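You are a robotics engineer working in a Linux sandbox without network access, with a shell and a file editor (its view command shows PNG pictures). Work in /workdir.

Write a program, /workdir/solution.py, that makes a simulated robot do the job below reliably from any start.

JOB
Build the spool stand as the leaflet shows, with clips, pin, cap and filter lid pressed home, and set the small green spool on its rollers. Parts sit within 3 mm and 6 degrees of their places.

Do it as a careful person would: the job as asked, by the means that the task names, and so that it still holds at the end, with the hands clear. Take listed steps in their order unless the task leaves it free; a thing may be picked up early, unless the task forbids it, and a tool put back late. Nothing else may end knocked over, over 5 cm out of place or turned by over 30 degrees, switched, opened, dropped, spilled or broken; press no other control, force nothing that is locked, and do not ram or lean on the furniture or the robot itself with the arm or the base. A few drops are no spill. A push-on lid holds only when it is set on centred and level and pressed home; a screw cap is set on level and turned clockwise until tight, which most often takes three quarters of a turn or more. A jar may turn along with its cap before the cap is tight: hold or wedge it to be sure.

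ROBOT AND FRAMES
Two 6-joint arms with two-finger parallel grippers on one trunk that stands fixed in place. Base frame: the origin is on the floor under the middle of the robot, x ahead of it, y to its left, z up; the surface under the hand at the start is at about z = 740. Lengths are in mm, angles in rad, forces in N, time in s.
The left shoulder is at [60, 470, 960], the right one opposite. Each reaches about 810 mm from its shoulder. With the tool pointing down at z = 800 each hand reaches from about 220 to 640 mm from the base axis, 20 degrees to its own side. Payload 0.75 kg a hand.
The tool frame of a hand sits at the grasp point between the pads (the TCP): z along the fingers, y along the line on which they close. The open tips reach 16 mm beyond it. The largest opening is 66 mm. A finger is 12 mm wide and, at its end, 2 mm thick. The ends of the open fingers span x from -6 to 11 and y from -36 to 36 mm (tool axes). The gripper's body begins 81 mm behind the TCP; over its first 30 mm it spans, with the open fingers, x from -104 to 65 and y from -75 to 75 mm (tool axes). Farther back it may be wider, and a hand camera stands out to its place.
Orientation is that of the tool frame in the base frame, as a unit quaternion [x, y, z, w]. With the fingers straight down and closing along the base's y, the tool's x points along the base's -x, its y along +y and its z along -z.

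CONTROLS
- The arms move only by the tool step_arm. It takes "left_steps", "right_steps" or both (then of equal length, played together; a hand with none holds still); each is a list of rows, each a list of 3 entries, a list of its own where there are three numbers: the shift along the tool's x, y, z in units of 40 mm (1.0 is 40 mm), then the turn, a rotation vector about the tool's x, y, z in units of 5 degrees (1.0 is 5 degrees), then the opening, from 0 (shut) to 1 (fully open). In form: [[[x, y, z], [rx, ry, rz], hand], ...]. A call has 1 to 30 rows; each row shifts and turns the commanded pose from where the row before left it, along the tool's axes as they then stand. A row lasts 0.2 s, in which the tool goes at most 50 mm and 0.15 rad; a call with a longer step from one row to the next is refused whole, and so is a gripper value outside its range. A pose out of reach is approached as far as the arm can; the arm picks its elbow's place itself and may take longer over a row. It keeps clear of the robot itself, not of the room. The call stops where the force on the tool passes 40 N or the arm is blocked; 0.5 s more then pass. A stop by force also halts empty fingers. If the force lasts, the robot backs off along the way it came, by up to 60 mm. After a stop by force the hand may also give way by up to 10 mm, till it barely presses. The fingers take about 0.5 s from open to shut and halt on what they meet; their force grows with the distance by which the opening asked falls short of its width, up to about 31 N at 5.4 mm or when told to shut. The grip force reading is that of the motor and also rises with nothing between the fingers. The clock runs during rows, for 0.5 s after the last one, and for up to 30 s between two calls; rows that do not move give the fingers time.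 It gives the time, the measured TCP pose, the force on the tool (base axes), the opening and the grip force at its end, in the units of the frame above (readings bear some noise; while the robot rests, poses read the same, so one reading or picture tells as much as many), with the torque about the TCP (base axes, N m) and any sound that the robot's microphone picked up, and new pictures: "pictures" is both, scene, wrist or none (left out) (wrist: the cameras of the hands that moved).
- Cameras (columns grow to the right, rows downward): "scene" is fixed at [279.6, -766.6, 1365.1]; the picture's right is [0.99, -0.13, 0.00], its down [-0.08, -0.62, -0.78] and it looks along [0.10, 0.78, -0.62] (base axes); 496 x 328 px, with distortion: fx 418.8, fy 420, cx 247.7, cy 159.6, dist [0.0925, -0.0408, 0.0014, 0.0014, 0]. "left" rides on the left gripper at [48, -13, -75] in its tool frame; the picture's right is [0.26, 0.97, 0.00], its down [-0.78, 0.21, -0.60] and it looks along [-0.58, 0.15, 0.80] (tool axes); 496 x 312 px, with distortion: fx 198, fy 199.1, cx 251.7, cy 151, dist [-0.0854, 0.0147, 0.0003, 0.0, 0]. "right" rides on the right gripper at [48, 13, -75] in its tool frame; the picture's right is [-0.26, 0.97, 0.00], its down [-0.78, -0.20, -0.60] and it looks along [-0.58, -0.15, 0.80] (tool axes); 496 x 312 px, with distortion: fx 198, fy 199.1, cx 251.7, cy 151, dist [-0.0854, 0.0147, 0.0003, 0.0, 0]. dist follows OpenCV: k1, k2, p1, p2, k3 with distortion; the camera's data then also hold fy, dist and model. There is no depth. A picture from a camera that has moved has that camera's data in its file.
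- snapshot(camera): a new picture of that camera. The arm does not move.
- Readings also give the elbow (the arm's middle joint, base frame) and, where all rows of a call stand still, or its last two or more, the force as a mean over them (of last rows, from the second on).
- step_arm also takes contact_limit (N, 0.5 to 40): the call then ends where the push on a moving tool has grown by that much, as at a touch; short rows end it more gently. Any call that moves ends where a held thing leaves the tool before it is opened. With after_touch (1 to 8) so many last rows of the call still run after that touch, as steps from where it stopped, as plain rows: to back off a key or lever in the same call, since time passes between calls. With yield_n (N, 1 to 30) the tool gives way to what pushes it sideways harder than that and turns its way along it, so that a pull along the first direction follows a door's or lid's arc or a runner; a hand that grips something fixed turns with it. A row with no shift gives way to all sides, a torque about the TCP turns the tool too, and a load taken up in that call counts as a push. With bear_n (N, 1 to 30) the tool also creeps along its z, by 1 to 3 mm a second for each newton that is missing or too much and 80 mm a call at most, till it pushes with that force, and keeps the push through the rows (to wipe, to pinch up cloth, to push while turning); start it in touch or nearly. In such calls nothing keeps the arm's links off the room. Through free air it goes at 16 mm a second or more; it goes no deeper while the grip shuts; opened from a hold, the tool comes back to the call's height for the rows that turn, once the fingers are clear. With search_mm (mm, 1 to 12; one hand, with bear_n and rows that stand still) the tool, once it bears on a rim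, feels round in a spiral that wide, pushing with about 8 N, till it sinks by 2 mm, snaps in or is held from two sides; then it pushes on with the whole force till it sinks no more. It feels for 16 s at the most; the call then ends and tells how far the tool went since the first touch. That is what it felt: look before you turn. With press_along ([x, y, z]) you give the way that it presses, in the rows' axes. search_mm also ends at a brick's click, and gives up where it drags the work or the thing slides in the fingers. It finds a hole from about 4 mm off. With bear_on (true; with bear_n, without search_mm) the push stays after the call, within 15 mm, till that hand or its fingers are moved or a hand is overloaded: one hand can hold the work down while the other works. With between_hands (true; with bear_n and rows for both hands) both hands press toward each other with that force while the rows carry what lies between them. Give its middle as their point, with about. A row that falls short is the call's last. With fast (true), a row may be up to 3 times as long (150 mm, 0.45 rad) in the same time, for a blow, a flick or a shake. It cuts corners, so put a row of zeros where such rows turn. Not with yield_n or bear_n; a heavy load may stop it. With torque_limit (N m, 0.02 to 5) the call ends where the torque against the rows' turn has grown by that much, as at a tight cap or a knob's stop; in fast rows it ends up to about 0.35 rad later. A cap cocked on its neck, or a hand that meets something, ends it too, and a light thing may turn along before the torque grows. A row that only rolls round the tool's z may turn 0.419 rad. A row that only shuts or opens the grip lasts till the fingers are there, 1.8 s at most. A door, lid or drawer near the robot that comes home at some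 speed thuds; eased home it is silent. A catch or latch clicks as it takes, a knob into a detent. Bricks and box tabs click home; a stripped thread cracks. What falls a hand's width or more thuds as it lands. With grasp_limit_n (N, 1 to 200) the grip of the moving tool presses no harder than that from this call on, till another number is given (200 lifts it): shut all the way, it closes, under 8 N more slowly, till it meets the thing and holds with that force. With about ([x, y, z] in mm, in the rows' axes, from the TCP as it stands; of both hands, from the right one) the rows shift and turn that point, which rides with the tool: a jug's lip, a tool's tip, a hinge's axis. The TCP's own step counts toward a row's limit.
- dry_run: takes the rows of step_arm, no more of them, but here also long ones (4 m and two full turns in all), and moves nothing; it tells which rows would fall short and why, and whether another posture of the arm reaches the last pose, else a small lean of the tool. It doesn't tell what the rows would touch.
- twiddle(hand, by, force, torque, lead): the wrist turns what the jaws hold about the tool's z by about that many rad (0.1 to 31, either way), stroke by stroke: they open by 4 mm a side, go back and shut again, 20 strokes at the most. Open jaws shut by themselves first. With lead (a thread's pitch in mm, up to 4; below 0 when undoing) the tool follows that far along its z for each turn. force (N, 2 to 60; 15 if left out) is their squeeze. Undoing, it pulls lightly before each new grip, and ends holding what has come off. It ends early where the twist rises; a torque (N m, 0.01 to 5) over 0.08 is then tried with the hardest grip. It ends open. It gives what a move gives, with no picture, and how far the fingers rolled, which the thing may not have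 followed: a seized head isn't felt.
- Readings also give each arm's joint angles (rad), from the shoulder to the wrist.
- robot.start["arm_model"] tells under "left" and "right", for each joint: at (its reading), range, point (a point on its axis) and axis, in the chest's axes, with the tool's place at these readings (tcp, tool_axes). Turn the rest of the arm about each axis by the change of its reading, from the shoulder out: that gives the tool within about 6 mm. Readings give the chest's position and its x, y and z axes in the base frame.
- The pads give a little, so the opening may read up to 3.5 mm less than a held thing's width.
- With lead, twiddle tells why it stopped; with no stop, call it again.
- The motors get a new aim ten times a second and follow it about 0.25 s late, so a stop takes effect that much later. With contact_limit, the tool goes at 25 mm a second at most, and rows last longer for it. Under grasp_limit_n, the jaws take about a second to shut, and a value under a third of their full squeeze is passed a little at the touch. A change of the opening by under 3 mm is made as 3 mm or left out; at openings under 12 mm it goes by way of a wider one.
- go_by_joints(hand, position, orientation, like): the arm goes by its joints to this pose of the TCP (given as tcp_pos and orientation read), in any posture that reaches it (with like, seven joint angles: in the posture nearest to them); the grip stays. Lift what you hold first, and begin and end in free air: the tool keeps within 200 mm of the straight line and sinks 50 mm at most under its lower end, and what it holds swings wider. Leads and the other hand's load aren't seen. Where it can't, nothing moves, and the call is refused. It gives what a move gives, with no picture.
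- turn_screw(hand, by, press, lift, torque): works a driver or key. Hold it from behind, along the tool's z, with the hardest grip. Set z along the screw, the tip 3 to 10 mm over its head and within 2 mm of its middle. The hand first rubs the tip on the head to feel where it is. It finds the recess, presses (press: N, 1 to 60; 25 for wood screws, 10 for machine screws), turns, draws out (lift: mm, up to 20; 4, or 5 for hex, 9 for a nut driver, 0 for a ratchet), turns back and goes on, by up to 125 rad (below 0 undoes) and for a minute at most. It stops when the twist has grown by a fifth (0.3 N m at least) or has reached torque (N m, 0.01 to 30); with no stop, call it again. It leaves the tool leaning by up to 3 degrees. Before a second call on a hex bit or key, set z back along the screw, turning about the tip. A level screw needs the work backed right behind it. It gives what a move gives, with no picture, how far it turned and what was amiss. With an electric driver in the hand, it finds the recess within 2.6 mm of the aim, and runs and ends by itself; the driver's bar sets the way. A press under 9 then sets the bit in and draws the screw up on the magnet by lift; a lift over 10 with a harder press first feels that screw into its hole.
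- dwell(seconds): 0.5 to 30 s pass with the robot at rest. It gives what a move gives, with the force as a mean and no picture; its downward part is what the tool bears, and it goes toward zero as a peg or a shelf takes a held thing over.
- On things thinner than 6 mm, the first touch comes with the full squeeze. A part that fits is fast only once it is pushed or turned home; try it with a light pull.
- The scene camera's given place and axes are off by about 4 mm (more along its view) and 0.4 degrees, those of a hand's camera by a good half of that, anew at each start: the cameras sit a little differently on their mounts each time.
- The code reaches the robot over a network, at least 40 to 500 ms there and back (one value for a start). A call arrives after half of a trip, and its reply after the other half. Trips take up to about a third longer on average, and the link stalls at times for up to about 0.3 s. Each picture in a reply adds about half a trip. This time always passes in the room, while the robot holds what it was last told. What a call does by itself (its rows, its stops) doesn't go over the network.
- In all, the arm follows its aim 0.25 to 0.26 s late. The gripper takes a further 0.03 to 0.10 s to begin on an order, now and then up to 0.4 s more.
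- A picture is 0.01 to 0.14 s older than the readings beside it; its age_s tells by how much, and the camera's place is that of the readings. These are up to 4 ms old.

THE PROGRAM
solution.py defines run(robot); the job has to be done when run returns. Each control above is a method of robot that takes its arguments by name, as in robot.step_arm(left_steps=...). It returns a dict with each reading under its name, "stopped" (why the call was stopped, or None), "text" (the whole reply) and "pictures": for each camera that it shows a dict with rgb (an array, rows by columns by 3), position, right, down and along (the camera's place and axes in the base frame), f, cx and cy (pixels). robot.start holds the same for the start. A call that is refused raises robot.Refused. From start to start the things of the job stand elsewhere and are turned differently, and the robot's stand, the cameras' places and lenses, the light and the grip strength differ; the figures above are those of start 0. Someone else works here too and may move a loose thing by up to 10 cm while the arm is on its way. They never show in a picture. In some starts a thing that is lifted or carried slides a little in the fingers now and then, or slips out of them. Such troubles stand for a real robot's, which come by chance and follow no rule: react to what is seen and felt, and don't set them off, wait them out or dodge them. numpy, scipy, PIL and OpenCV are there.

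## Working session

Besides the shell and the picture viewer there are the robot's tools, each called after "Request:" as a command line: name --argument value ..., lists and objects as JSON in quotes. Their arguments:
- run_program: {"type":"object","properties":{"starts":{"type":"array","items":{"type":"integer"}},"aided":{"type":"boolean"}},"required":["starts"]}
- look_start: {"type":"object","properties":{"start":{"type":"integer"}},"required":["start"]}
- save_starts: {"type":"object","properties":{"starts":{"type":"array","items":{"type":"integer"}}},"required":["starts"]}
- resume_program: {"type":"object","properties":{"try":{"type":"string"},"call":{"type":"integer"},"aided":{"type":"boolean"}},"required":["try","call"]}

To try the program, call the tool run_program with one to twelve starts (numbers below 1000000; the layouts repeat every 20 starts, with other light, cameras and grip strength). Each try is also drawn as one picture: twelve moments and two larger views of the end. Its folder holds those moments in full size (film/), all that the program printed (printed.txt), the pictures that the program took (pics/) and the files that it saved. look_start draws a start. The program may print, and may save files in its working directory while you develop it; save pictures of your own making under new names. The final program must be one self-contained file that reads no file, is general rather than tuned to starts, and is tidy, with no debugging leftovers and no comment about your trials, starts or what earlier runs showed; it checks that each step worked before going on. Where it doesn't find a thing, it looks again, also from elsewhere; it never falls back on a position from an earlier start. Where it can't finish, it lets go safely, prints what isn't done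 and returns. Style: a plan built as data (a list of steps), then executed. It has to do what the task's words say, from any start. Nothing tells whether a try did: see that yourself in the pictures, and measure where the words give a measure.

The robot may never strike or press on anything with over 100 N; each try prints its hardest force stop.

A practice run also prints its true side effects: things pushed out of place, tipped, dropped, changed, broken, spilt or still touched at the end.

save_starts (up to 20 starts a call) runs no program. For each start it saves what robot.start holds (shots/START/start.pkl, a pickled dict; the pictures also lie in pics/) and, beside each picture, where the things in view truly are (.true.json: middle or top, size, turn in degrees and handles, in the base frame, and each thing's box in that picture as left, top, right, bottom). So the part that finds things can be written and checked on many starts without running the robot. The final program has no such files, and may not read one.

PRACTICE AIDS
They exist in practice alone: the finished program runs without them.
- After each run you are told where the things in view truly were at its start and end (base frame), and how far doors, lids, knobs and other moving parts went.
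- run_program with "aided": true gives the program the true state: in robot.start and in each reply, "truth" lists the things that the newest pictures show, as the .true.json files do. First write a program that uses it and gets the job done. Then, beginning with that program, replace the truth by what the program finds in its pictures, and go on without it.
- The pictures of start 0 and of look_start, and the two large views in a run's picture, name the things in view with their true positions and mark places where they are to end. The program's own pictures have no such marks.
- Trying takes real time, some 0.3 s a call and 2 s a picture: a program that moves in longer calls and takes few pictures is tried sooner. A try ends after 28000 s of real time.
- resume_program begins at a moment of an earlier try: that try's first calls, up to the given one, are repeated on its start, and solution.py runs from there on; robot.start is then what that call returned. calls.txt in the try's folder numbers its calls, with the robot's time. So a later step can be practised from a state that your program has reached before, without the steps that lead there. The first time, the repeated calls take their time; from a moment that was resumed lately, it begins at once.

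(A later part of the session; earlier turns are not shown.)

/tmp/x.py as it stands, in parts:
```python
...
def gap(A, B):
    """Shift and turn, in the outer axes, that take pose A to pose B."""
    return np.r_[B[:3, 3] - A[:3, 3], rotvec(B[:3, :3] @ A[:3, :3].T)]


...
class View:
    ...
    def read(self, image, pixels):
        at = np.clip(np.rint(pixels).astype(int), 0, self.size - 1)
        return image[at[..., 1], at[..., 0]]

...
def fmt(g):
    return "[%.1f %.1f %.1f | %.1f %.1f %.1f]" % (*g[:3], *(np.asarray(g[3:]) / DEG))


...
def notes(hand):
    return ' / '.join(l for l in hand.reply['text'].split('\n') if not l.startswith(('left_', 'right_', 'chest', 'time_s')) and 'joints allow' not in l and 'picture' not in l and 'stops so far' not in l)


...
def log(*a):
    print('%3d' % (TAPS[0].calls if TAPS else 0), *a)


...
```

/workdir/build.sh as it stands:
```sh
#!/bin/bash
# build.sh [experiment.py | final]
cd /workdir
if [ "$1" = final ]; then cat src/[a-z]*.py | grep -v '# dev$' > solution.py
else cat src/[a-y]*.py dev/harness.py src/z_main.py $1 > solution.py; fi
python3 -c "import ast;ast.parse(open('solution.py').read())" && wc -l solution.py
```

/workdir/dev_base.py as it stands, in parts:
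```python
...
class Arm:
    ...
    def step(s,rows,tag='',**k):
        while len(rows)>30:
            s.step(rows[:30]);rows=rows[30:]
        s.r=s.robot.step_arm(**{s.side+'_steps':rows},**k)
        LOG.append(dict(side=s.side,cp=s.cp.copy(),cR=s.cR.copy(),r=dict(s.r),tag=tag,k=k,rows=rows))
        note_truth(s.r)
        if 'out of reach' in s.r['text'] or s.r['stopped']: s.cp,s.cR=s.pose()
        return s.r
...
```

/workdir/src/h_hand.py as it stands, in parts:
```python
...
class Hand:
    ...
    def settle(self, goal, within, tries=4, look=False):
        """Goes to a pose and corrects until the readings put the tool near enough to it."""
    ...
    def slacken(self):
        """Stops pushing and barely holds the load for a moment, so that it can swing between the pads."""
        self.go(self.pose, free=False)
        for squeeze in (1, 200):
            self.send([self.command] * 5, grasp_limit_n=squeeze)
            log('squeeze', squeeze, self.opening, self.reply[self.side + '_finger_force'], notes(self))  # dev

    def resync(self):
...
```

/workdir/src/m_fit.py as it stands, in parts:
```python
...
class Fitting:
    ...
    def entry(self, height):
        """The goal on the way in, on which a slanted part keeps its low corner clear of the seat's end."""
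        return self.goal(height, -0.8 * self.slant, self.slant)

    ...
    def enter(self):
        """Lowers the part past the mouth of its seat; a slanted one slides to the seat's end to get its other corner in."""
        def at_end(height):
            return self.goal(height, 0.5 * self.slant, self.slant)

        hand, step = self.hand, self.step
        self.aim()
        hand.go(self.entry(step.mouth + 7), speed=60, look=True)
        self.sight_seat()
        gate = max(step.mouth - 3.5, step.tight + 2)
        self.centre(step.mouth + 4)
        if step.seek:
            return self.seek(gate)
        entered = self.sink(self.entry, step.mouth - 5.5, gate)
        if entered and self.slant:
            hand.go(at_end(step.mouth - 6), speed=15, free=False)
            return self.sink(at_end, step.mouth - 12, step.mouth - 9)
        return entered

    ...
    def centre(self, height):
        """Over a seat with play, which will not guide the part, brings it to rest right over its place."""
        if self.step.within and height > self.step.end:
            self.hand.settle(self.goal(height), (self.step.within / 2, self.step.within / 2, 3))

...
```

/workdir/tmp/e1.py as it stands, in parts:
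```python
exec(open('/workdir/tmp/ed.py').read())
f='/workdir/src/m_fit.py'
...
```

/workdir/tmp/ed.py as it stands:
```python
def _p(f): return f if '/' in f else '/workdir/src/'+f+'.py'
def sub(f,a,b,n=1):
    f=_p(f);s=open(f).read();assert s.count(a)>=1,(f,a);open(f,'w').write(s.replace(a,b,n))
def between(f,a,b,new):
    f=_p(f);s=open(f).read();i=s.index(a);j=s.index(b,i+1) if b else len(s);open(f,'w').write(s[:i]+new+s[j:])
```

Request:
run_program --starts '[466,461,465]' --aided true

```text
start 466: the program ran to its end; ended at 473 s after 214 calls; force stops 0; side effects: none; picture: runs/062_start466/film.png
truly, at the start (base frame, mm): spool stand base middle [450.0, 57.0, 750.0], turned 21.0 degrees; side cheek middle [402.0, 399.0, 770.0], turned -88.0 degrees; spool roller middle [425.0, 311.0, 758.0], turned -88.0 degrees; side cheek middle [461.0, 401.0, 770.0], turned -88.0 degrees; spool roller middle [427.0, 256.0, 758.0], turned -88.0 degrees; filter pot middle [485.0, -136.0, 761.0], turned -96.0 degrees; filter wad middle [478.0, -206.0, 759.0], turned -96.0 degrees; guide pulley middle [553.0, -214.0, 751.0], turned -96.0 degrees; small green spool middle [548.0, 351.0, 814.0], turned -88.0 degrees; axle clip middle [411.0, -123.0, 756.0], turned -96.0 degrees; axle clip middle [406.0, -178.0, 756.0], turned -96.0 degrees; axle clip middle [400.0, -233.0, 756.0], turned -96.0 degrees; axle clip middle [394.0, -288.0, 756.0], turned -96.0 degrees; filter lid middle [470.0, -280.0, 752.0], turned -96.0 degrees; pulley pin middle [560.0, -144.0, 764.0], turned -96.0 degrees; pin cap middle [545.0, -288.0, 751.0], turned -96.0 degrees
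truly, at the end (base frame, mm): spool stand base middle [418.0, -3.0, 750.0], turned -20.0 degrees; side cheek middle [362.0, -18.0, 772.0], turned -20.0 degrees; spool roller middle [338.0, 27.0, 780.0], turned -20.0 degrees; side cheek middle [385.0, 46.0, 772.0], turned 160.0 degrees; spool roller middle [409.0, 1.0, 780.0], turned 160.0 degrees; filter pot middle [484.0, -137.0, 761.0], turned -96.0 degrees; filter wad middle [476.0, -206.0, 759.0], turned -96.0 degrees; guide pulley middle [551.0, -214.0, 751.0], turned -96.0 degrees; small green spool middle [549.0, 351.0, 814.0], turned -88.0 degrees; axle clip middle [397.0, -31.0, 798.0], turned 159.0 degrees; axle clip middle [326.0, -5.0, 798.0], turned 160.0 degrees; axle clip middle [350.0, 59.0, 798.0], turned -19.0 degrees; axle clip middle [421.0, 33.0, 798.0], turned 160.0 degrees; filter lid middle [469.0, -281.0, 752.0], turned -96.0 degrees; pulley pin middle [558.0, -145.0, 764.0], turned -96.0 degrees; pin cap middle [543.0, -289.0, 751.0], turned -96.0 degrees

start 461: the program ran to its end; ended at 412 s after 208 calls; force stops 0; side effects: none; picture: runs/062_start461/film.png
truly, at the start (base frame, mm): spool stand base middle [476.0, 100.0, 750.0], turned -74.0 degrees; side cheek middle [331.0, 474.0, 770.0], turned -85.0 degrees; spool roller middle [359.0, 387.0, 758.0], turned -85.0 degrees; side cheek middle [391.0, 479.0, 770.0], turned -85.0 degrees; spool roller middle [364.0, 333.0, 758.0], turned -85.0 degrees; filter pot middle [389.0, -148.0, 761.0], turned -75.0 degrees; filter wad middle [407.0, -215.0, 759.0], turned -75.0 degrees; guide pulley middle [480.0, -195.0, 751.0], turned -75.0 degrees; small green spool middle [480.0, 434.0, 814.0],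 turned -85.0 degrees; axle clip middle [315.0, -163.0, 756.0], turned -75.0 degrees; axle clip middle [330.0, -216.0, 756.0], turned -75.0 degrees; axle clip middle [344.0, -269.0, 756.0], turned -75.0 degrees; axle clip middle [359.0, -322.0, 756.0], turned -75.0 degrees; filter lid middle [427.0, -287.0, 752.0], turned -75.0 degrees; pulley pin middle [461.0, -128.0, 764.0], turned -75.0 degrees; pin cap middle [500.0, -267.0, 751.0], turned -75.0 degrees
truly, at the end (base frame, mm): spool stand base middle [329.0, 37.0, 750.0], turned 145.0 degrees; side cheek middle [349.0, -18.0, 772.0], turned -35.0 degrees; spool roller middle [337.0, 32.0, 780.0], turned -34.0 degrees; side cheek middle [387.0, 38.0, 772.0], turned 145.0 degrees; spool roller middle [399.0, -11.0, 780.0], turned 146.0 degrees; filter pot middle [388.0, -148.0, 761.0], turned -74.0 degrees; filter wad middle [407.0, -216.0, 759.0], turned -74.0 degrees; guide pulley middle [479.0, -195.0, 751.0], turned -74.0 degrees; small green spool middle [480.0, 434.0, 814.0], turned -85.0 degrees; axle clip middle [318.0, 4.0, 798.0], turned -35.0 degrees; axle clip middle [380.0, -39.0, 798.0], turned 145.0 degrees; axle clip middle [418.0, 16.0, 798.0], turned -35.0 degrees; axle clip middle [355.0, 60.0, 798.0], turned -34.0 degrees; filter lid middle [427.0, -288.0, 752.0], turned -74.0 degrees; pulley pin middle [460.0, -128.0, 764.0], turned -74.0 degrees; pin cap middle [499.0, -268.0, 751.0], turned -74.0 degrees

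start 465: the program ran to its end; ended at 494 s after 164 calls; force stops 0; side effects: stand roller0 on the floor; picture: runs/062_start465/film.png
truly, at the start (base frame, mm): spool stand base middle [409.0, 137.0, 750.0], turned -95.0 degrees; side cheek middle [311.0, 520.0, 770.0], turned -86.0 degrees; spool roller middle [337.0, 432.0, 758.0], turned -86.0 degrees; side cheek middle [371.0, 524.0, 770.0], turned -86.0 degrees; spool roller middle [341.0, 378.0, 758.0], turned -86.0 degrees; filter pot middle [420.0, -88.0, 761.0], turned -87.0 degrees; filter wad middle [424.0, -158.0, 759.0], turned -87.0 degrees; guide pulley middle [498.0, -154.0, 751.0], turned -87.0 degrees; small green spool middle [460.0, 476.0, 814.0], turned -86.0 degrees; axle clip middle [345.0, -87.0, 756.0], turned -87.0 degrees; axle clip middle [348.0, -142.0, 756.0], turned -87.0 degrees; axle clip middle [350.0, -197.0, 756.0], turned -87.0 degrees; axle clip middle [353.0, -252.0, 756.0], turned -87.0 degrees; filter lid middle [427.0, -233.0, 752.0], turned -87.0 degrees; pulley pin middle [495.0, -84.0, 764.0], turned -87.0 degrees; pin cap middle [502.0, -229.0, 751.0], turned -87.0 degrees
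truly, at the end (base frame, mm): spool stand base middle [365.0, 23.0, 750.0], turned -4.0 degrees; side cheek middle [315.0, -8.0, 772.0], turned 176.0 degrees; side cheek middle [319.0, 61.0, 772.0], turned 176.0 degrees; spool roller middle [356.0, 23.0, 780.0], turned 177.0 degrees; filter pot middle [420.0, -88.0, 761.0], turned -87.0 degrees; filter wad middle [424.0, -158.0, 759.0], turned -87.0 degrees; guide pulley middle [498.0, -154.0, 751.0], turned -87.0 degrees; small green spool middle [459.0, 477.0, 814.0], turned -86.0 degrees; axle clip middle [345.0, -87.0, 756.0], turned -87.0 degrees; axle clip middle [348.0, -142.0, 756.0], turned -87.0 degrees; axle clip middle [350.0, -197.0, 756.0], turned -87.0 degrees; axle clip middle [353.0, -252.0, 756.0], turned -87.0 degrees; filter lid middle [427.0, -233.0, 752.0], turned -87.0 degrees; pulley pin middle [495.0, -84.0, 764.0], turned -87.0 degrees; pin cap middle [502.0, -229.0, 751.0], turned -87.0 degrees; spool stand parts tray middle [399.0, 472.0, 746.0], turned -86.0 degrees
```

```bash
cd /workdir && for s in 466 461; do echo "## $s"; grep -E "FALSE|press 26|ease|CHEEKS|snapped|slack|squeeze" runs/062_start$s/printed.txt | cut -c1-140; done; grep -v "^$" runs/062_start465/printed.txt | grep -A28 "== roller" | grep -v found | cut -c1-200 | tail -42
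```

```text
## 466
 87 CHEEKS [772.0, 772.0]
 94 CHEEKS [772.0, 772.0]
112 FALSE -7.5 crosswise
118 press 26 [-0.5 1.4 -1.5 | 0.2 -0.1 0.1] [ 2.8  6.3 26.7] heard: snap
121 left True 0.81 [0.2 0.0 -0.7 | 0.7 -1.3 -0.1] snapped
130 FALSE -7.5 crosswise
136 press 26 [0.2 0.3 4.5 | 0.4 0.2 -0.4] [ 2.5  1.6 27.3] 
138 squeeze 1 17.7 3.0 
139 squeeze 200 16.8 33.0 
139 slack 16.8 [-0.7 -0.8 4.6 | -0.0 0.0 0.0] [ 1.8  3.1 -0.9] 
143 press 26 [0.7 1.1 3.4 | 0.7 0.1 -0.3] [ 6.3  9.5 27.1] 
144 ease [1.1 2.0 9.0 | 0.5 0.1 -0.3] [-0.3 -0.8 -5.8] 
145 CHEEKS [772.0, 772.0]
148 ease [5.1 4.8 19.8 | 0.6 -0.2 -0.3] [-0.9 -1.7 -4.5] 
149 CHEEKS [772.0, 772.0]
157 left True 1.00 [-0.3 0.5 -0.4 | 0.8 0.5 0.8] snapped
166 FALSE -7.5 lengthwise
169 ease [3.0 4.5 18.1 | 0.6 -0.2 -0.4] [ 2.3  1.2 -4.2] 
170 CHEEKS [772.0, 772.0]
177 press 26 [-0.4 0.4 3.2 | 0.2 0.0 -0.2] [-6.8 -9.2 25.5] 
179 squeeze 1 13.6 3.3 
180 squeeze 200 12.8 33.0 
180 slack 12.8 [-2.0 -0.4 3.9 | 0.0 0.0 -0.0] [ 1.1  0.6 -0.7] 
185 left True 0.92 [-0.8 -1.0 0.3 | 0.1 0.0 0.1] snapped
194 FALSE -7.5 lengthwise
200 squeeze 1 13.9 3.2 
201 squeeze 200 12.8 33.5 
201 slack 12.8 [1.0 3.9 7.0 | -0.0 -0.0 -0.0] [1.  1.7 0.3] 
204 ease [1.5 2.7 12.4 | 0.0 -0.3 -0.4] [ 0.4 -1.4 -5.5] 
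205 CHEEKS [772.0, 772.0]
212 left True 0.96 [-1.0 -1.3 1.5 | -3.2 0.7 -0.9] snapped
## 461
 64 CHEEKS [772.0, 822.0]
115 FALSE -7.5 crosswise
121 press 26 [0.2 -0.4 2.4 | 0.7 0.3 -0.2] [ -3.8 -14.   22.7] 
123 squeeze 1 17.6 3.5 
124 squeeze 200 16.8 33.1 
124 slack 16.8 [0.5 0.1 4.3 | -0.0 -0.0 -0.0] [ 3.9  7.7 -0. ] 
129 left True 0.98 [0.5 0.0 0.3 | -0.9 -0.6 0.9] snapped
135 FALSE 7.5 crosswise
138 ease [3.4 3.0 17.9 | 0.7 -0.5 -0.5] [-2.5 -2.1 -4.8] 
139 CHEEKS [772.0, 772.0]
146 press 26 [-1.2 -0.4 0.7 | 0.1 0.4 0.0] [-1.4 -3.2 24.8] heard: snap
149 left True 1.00 [0.3 -0.3 0.6 | -1.1 0.4 -0.2] snapped
155 FALSE -7.5 lengthwise
162 press 26 [-0.5 0.2 2.6 | 0.4 0.1 0.1] [ -5.5 -12.5  26.5] 
164 squeeze 1 13.7 4.0 
165 squeeze 200 12.9 32.5 
165 slack 12.9 [0.5 0.9 3.8 | 0.0 0.0 -0.0] [-0.  -0.8  1.6] 
171 left True 0.96 [-0.9 0.2 2.6 | -0.6 0.7 -0.8] snapped
179 FALSE 7.5 lengthwise
185 squeeze 1 13.7 3.2 
186 squeeze 200 12.9 32.8 
186 slack 12.9 [0.1 2.9 6.5 | 0.0 0.0 0.0] [6.6 9.6 0.8] 
189 ease [-0.9 2.0 8.8 | 0.0 -0.1 -0.2] [-0.8 -1.3 -5.7] 
190 CHEEKS [772.0, 772.0]
193 ease [3.3 -0.9 19.6 | 0.2 -0.0 -0.6] [ 0.4  0.6 -5.9] 
194 CHEEKS [772.0, 772.0]
197 ease [0.0 -1.1 19.8 | 0.1 0.2 -0.8] [-0.1  1.5 -5.5] 
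198 CHEEKS [772.0, 772.0]
206 left True 0.68 [0.4 0.1 1.0 | 1.6 -0.8 -0.1] snapped
 73 == roller in its notches left price 2 lean 0/0
 74 hover True 0.85 [-0.1 -0.1 0.1 | 0.0 -0.1 0.1]
 75 around True 0.80 [-0.4 -3.9 -1.1 | 0.2 0.1 -1.0]
 79 shut 20.8 29.1 True 0.77 [1.3 0.3 0.4 | -0.0 -0.0 -0.6]
 81 seat 1.00 [-2.7 1.5 58.0 | 0.1 0.5 0.4]
 81 load 0.87 [-1.3 0.2 -0.3 | 0.0 0.2 0.2]
 82 seat 1.00 [0.3 -1.2 36.5 | 0.3 0.1 -0.2]
 83 try 27.5 [0.5 0.3 24.8 | 0.2 -0.2 -0.2] [ 2.4 -2.1  1.9] 
 84 try 19.0 [0.5 0.5 15.1 | 0.2 -0.2 -0.3] [ 1.9 -2.2  2.7] 
 85 try 10.8 [0.6 0.1 6.9 | -0.0 -0.3 -0.1] [ 0.3 -1.5  3.3] 
 86 try 2.5 [0.4 0.0 -0.6 | 0.1 0.0 -0.0] [-7.4 11.4  4.4] 
 89 left True 0.94 [0.8 -0.7 -0.9 | 0.2 -0.1 -0.1] 
 89 == roller in its notches left price 8 lean 5/5
 90 hover True 0.99 [3.1 0.9 0.8 | -0.0 0.1 -0.5]
 91 around True 0.81 [-1.1 -0.4 -3.0 | -0.1 0.3 -0.0]
 93 shut 20.8 29.4 True 0.83 [0.5 -0.1 0.1 | 0.1 -0.5 0.3]
 95 seat 1.00 [-0.2 2.8 61.7 | 0.4 0.6 -0.5]
 95 load 0.89 [0.8 0.0 -0.1 | 0.0 0.1 -0.1]
 96 seat 1.00 [-3.2 -2.1 34.9 | -0.0 0.3 -0.3]
 97 try 27.5 [-0.1 -2.9 29.4 | -0.6 -0.3 0.0] [-1.   1.   7.4] 
 98 try 27.5 [-0.5 0.7 24.9 | 0.2 -0.1 0.6] [-0.6  3.6  6.8] 
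 99 try 19.1 [-0.0 -1.8 19.0 | -0.6 -0.4 0.7] [ 0.4 -1.6  8.4] 
100 try 10.8 [0.3 -2.5 16.3 | -0.7 -0.5 0.9] [-6.6 12.8 12.6] 
101 CHEEKS [772.0, 772.0]
101 seat 1.00 [0.7 1.5 54.2 | 0.6 0.2 1.0]
101 load 0.86 [0.4 0.1 -0.4 | -0.9 -24.7 0.0]
roller in its notches, attempt 1: the part has shifted in the fingers
102 == roller in its notches left price 84 lean 31/35
107 spot False
110 hover False 0.00 [-10.1 -28.4 45.1 | 17.5 47.1 -155.5]
110 forget roller [221.8  58.8 915.7]
roller in its notches, attempt 2: the part is not as it was
roller in its notches, attempt 3: the part is nowhere to be seen
Giving up: the part is nowhere to be seen. Not done: roller in its notches, clip over an axle, clip over an axle, clip over an axle, clip over an axle.
.
```

```bash
cd /workdir && cat > tmp/retries.py <<'E'
import sys,glob,re,collections
import numpy as np
S=collections.defaultdict(list);msgs=collections.Counter()
for p in sys.argv[1].split(','):
  for d in sorted(glob.glob(f'/workdir/runs/{p}*/')):
    cur=None;last=None
    for l in open(d+'printed.txt'):
        w=l.split()
        if len(w)<2: continue
        if w[1]=='==':
            cur=[w[2] if w[2]!='filter' else 'pot',0,0,[]];S[cur[0]].append(cur);last=None;continue
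        if 'attempt' in l: msgs[re.sub(r', attempt \d','',l.strip())]+=1
        if cur is None: continue
        if w[1]=='load':
            if last in('try','press','ease','search'): cur[1]+=1
            v=[float(x) for x in re.findall(r'-?[\d.]+',l.split('[')[1])]
            cur[2]=max(cur[2],abs(v[4]))
        if w[1] in('try','press','ease','search','load'): last=w[1]
for k,v in S.items():
    n=np.array([c[1] for c in v]);print(k,len(v),'backoffs',np.bincount(n),'swing>8:',sum(c[2]>8 for c in v))
for m,c in msgs.most_common(): print(c,m)
E
python3 tmp/retries.py 045,046,059; ls runs | cut -c1-3 | uniq | tr '\n' ' '; df -h /workdir | tail -1
```

```text
002 003 004 005 006 007 008 009 010 011 012 013 014 015 016 017 018 019 020 021 022 023 024 025 026 027 028 029 030 031 032 033 034 035 036 037 038 039 040 041 042 043 044 045 046 047 049 057 058 059 060 061 062 tmp /dev/vda        252G   22G   60G  28% /Traceback (most recent call last):
  File "/workdir/tmp/retries.py", line 7, in <module>
    for l in open(d+'printed.txt'):
             ~~~~^^^^^^^^^^^^^^^^^
FileNotFoundError: [Errno 2] No such file or directory: '/workdir/runs/045_start412/printed.txt'
```

```bash
cd /workdir && sed -i "s#glob.glob(f'/workdir/runs/{p}\*/')#(x[:-11] for x in glob.glob(f'/workdir/runs/{p}*/printed.txt'))#" tmp/retries.py && ls runs/*/printed.txt | cut -c6-8 | uniq -c | tr '\n' ' '; python3 tmp/retries.py 04,059
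```

```text
      1 003       1 004       1 005       2 006       1 007       3 008       1 009       1 010       1 011       1 012       1 013       1 014       1 015       1 016       1 017       1 018       1 019       1 020       2 021       6 022      12 023       2 024       1 025       6 026       2 027       6 028       6 029       6 030       4 031      10 032       3 033       2 034      12 035      12 047      12 049       4 057       4 058      12 059       4 060       3 061       3 062 cheek 28 backoffs [19  7  1  1] swing>8: 0
roller 26 backoffs [20  6] swing>8: 1
clip 58 backoffs [38 10  1  7  2] swing>8: 1
pot 11 backoffs [7 2 2] swing>8: 0
wad 14 backoffs [12  1  0  1] swing>8: 0
lid 10 backoffs [8 2] swing>8: 0
pin 11 backoffs [10  1] swing>8: 0
pulley 10 backoffs [8 1 1] swing>8: 0
cap 10 backoffs [9 1] swing>8: 0
spool 11 backoffs [11] swing>8: 0
9 clip over an axle: the part does not go home
7 clip over an axle: the part is not as it was
5 roller in its notches: the part is not in the fingers
5 clip over an axle: the part is not in the fingers
4 wad in the pot: the part is not as it was
3 pulley on the pin: the part is not as it was
3 spool on the rollers: the part is not to be seen in its place
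3 cheek in its slot: the part stands proud of its place
3 cheek in its slot: the part is not as it was
2 pin in its hole: the part is not as it was
2 clip over an axle: the fingers do not get round the part
2 roller in its notches: the part stands proud of its place
2 spool on the rollers: the part sits off its middle
2 wad in the pot: the part stands proud of its place
2 wad in the pot: the part is not in the fingers
2 wad in the pot: the part is nowhere to be seen
1 clip over an axle: the place cannot be reached with the part held like this
1 spool on the rollers: the part is not in the fingers
1 spool on the rollers: no hand reaches both the part and its place
1 cap on the pin: the part is not as it was
```

```bash
cd /workdir && cat > tmp/entry.py <<'E'
import sys,glob,re,collections
import numpy as np
S=collections.defaultdict(list)
def vec(l): return np.array([float(x) for x in re.findall(r'-?[\d.]+',l.split('[')[1])])
for p in sys.argv[1].split(','):
  for f in sorted(glob.glob(f'/workdir/runs/{p}*/printed.txt')):
    if '466' in f or '460' in f: continue
    cur=None;last=None;e=None
    for l in open(f):
        w=l.split()
        if len(w)<2: continue
        if w[1]=='==': cur=w[2] if w[2]!='filter' else 'pot';last=None;e=None;continue
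        if w[1]=='seat': seat=vec(l)
        if w[1]=='try' and last=='seat':
            e=[f.split('/')[-2][-3:],w[0],seat[:3],vec(l)[:3],True,None];S[cur].append(e)
        if w[1] in('try','press','search') and e: e[5]=vec(l)[:3]
        if w[1]=='seat' and last in('try','press','ease','search') and e: e[4]=False;e=None
        if w[1] in('try','press','ease','search','seat'): last=w[1]
for k,v in S.items():
    for ok in(True,False):
        a=np.array([[np.hypot(*e[2][:2]),np.hypot(*e[3][:2])] for e in v if e[4]==ok])
        if len(a): print(k,ok,len(a),'before',a[:,0].mean().round(1),'at first try',a[:,1].mean().round(1))
    if len(sys.argv)>2 and k in sys.argv[2]:
        for e in v:
            if not e[4]: print('   ',*e)
E
python3 tmp/entry.py 059 cheek,roller,clip,pot
```

```text
cheek True 21 before 4.1 at first try 4.0
cheek False 9 before 4.7 at first try 3.6
    462 58 [-4.5 -0.7 24.5] [-3.9  0.2 19.1] False [-3.9  0.2 19.1]
    462 61 [ 5.1 -0.1 25.4] [ 3.  -2.8 17.4] False [ 3.  -2.8 17.4]
    462 64 [-6.4  1.4 28. ] [-3.9 -1.3 19.1] False [-3.9 -1.3 19.1]
    467 57 [-3.2  0.2 24.5] [-2.6 -1.4 16.3] False [ 3.1 -3.9 14.5]
    468 71 [ 4.4 -2.6 20.7] [ 5.3 -3.4 15.3] False [-0.6 -0.9 11.6]
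    469 42 [ 2.4 -3.7 22.3] [ 1.9 -4.  18.1] False [ 1.9 -4.  18.1]
    470 42 [ 3.6  0.7 17.5] [ 2.6 -0.9 10.7] False [-1.6 -1.2  8.1]
    470 64 [-5.2  1.9 24.1] [-1.  -1.6 16.5] False [ 3.8 -3.4 13.4]
    471 62 [-3.6  1.5 23.9] [-1.9 -0.3 16.7] False [-1.5 -0.9 16.3]
roller True 21 before 1.2 at first try 1.0
roller False 5 before 2.4 at first try 2.7
    461 107 [ 2.9  0.6 35.5] [ 1.6  0.8 30.2] False [ 1.6  0.8 30.2]
    462 98 [-1.2  1.4 33.4] [ 2.2 -3.2 26.9] False [ 2.7 -3.3 20.7]
    465 85 [-1.  -1.3 36.6] [-0.  -2.2 30.1] False [-0.  -2.2 30.1]
    469 77 [-2.6 -0.8 33.9] [-0.9 -2.1 30. ] False [-0.9 -2.1 30. ]
    471 92 [-1.5 -2.3 35.5] [-1.9 -2.8 29.7] False [ 1.1 -1.8 23.3]
clip True 40 before 1.8 at first try 1.0
clip False 13 before 2.5 at first try 2.5
    461 127 [-0.7 -0.8 11.4] [ 0.7  1.7 10.2] False [0.  1.4 2.1]
    462 119 [-4.2 -1.  14.1] [-2.3  3.2 11.7] False [-2.3  3.2 11.7]
    462 138 [-2.1  1.9 17.2] [-2.1  2.5 10.9] False [-2.1  2.3 10.8]
    462 171 [ 0.8  1.5 20.2] [0.6 1.2 9.2] False [0.4 0.2 1.7]
    463 135 [-3.3  1.3 15.8] [-2.1  3.  11.7] False [-2.1  3.  11.7]
    464 124 [-0.3 -1.5 15. ] [ 1.   1.1 11.2] False [ 1.   1.1 11.2]
    464 144 [-0.9  1.3 17. ] [ 0.3  1.4 10. ] False [0.1 1.1 9.7]
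    464 149 [-3.3 -3.5 14.2] [0.5 0.9 9.8] False [0.8 0.9 9.4]
    464 154 [ 0.5  2.1 21.5] [ 0.5 -0.1  9.6] False [0.6 0.1 9.1]
    464 159 [ 0.4  1.6 20.4] [0.9 2.1 9.9] False [0.8 1.9 9.5]
    464 178 [ 1.1 -0.9 15.5] [ 2.4  1.7 10.3] False [ 1.7  1.1 10.1]
    468 173 [-2.3  1.  14.1] [-1.6  3.1 11.3] False [-1.6  3.1 11.3]
    470 116 [-2.8  2.6 17.8] [-2.   4.8 11.7] False [-2.   4.8 11.7]
pot True 10 before 1.4 at first try 0.7
pot False 6 before 1.3 at first try 1.8
    463 167 [-1.1  0.4 17.3] [-0.   1.9 13.2] False [-0.   1.9 13.2]
    463 170 [ 0.6 -0.1 19.6] [ 1.1  0.8 13. ] False [ 1.1  0.8 13. ]
    464 199 [ 1.5 -1.2 18.9] [ 3.6  0.8 13.6] False [ 3.6  0.8 13.6]
    468 206 [ 1.1  0.4 18.2] [ 1.4  0.6 13. ] False [ 1.4  0.6 13. ]
    471 188 [-0.1  0.9 20.7] [ 0.8  0.8 13.2] False [ 0.8  0.8 13.2]
    471 191 [ 1.3  1.8 23. ] [ 0.9  1.1 13.1] False [ 0.9  1.1 13.1]
wad True 10 before 1.4 at first try 1.7
wad False 4 before 2.1 at first try 1.0
lid True 10 before 1.2 at first try 1.2
lid False 2 before 1.3 at first try 2.4
pin True 10 before 1.8 at first try 1.0
pin False 1 before 3.0 at first try 2.0
pulley True 10 before 1.5 at first try 1.7
pulley False 3 before 3.2 at first try 2.5
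cap True 10 before 1.5 at first try 0.7
cap False 1 before 4.7 at first try 3.5
spool True 11 before 1.9 at first try 1.1
```

```bash
cd /workdir && python3 - <<'E'
exec(open('/workdir/tmp/ed.py').read())
sub('m_fit','''        self.centre(step.mouth + 4)
        if step.seek:''','''        hand.settle(self.entry(step.mouth + 5), (0.8, 0.8, 3))
        log('aim', fmt(gap(self.entry(0), hand.pose)))  # dev
        if step.seek:''')
sub('h_hand','''            log('squeeze', squeeze, self.opening, self.reply[self.side + '_finger_force'], notes(self))  # dev
''','')
E
./build.sh
```

```text
2346 solution.py
```

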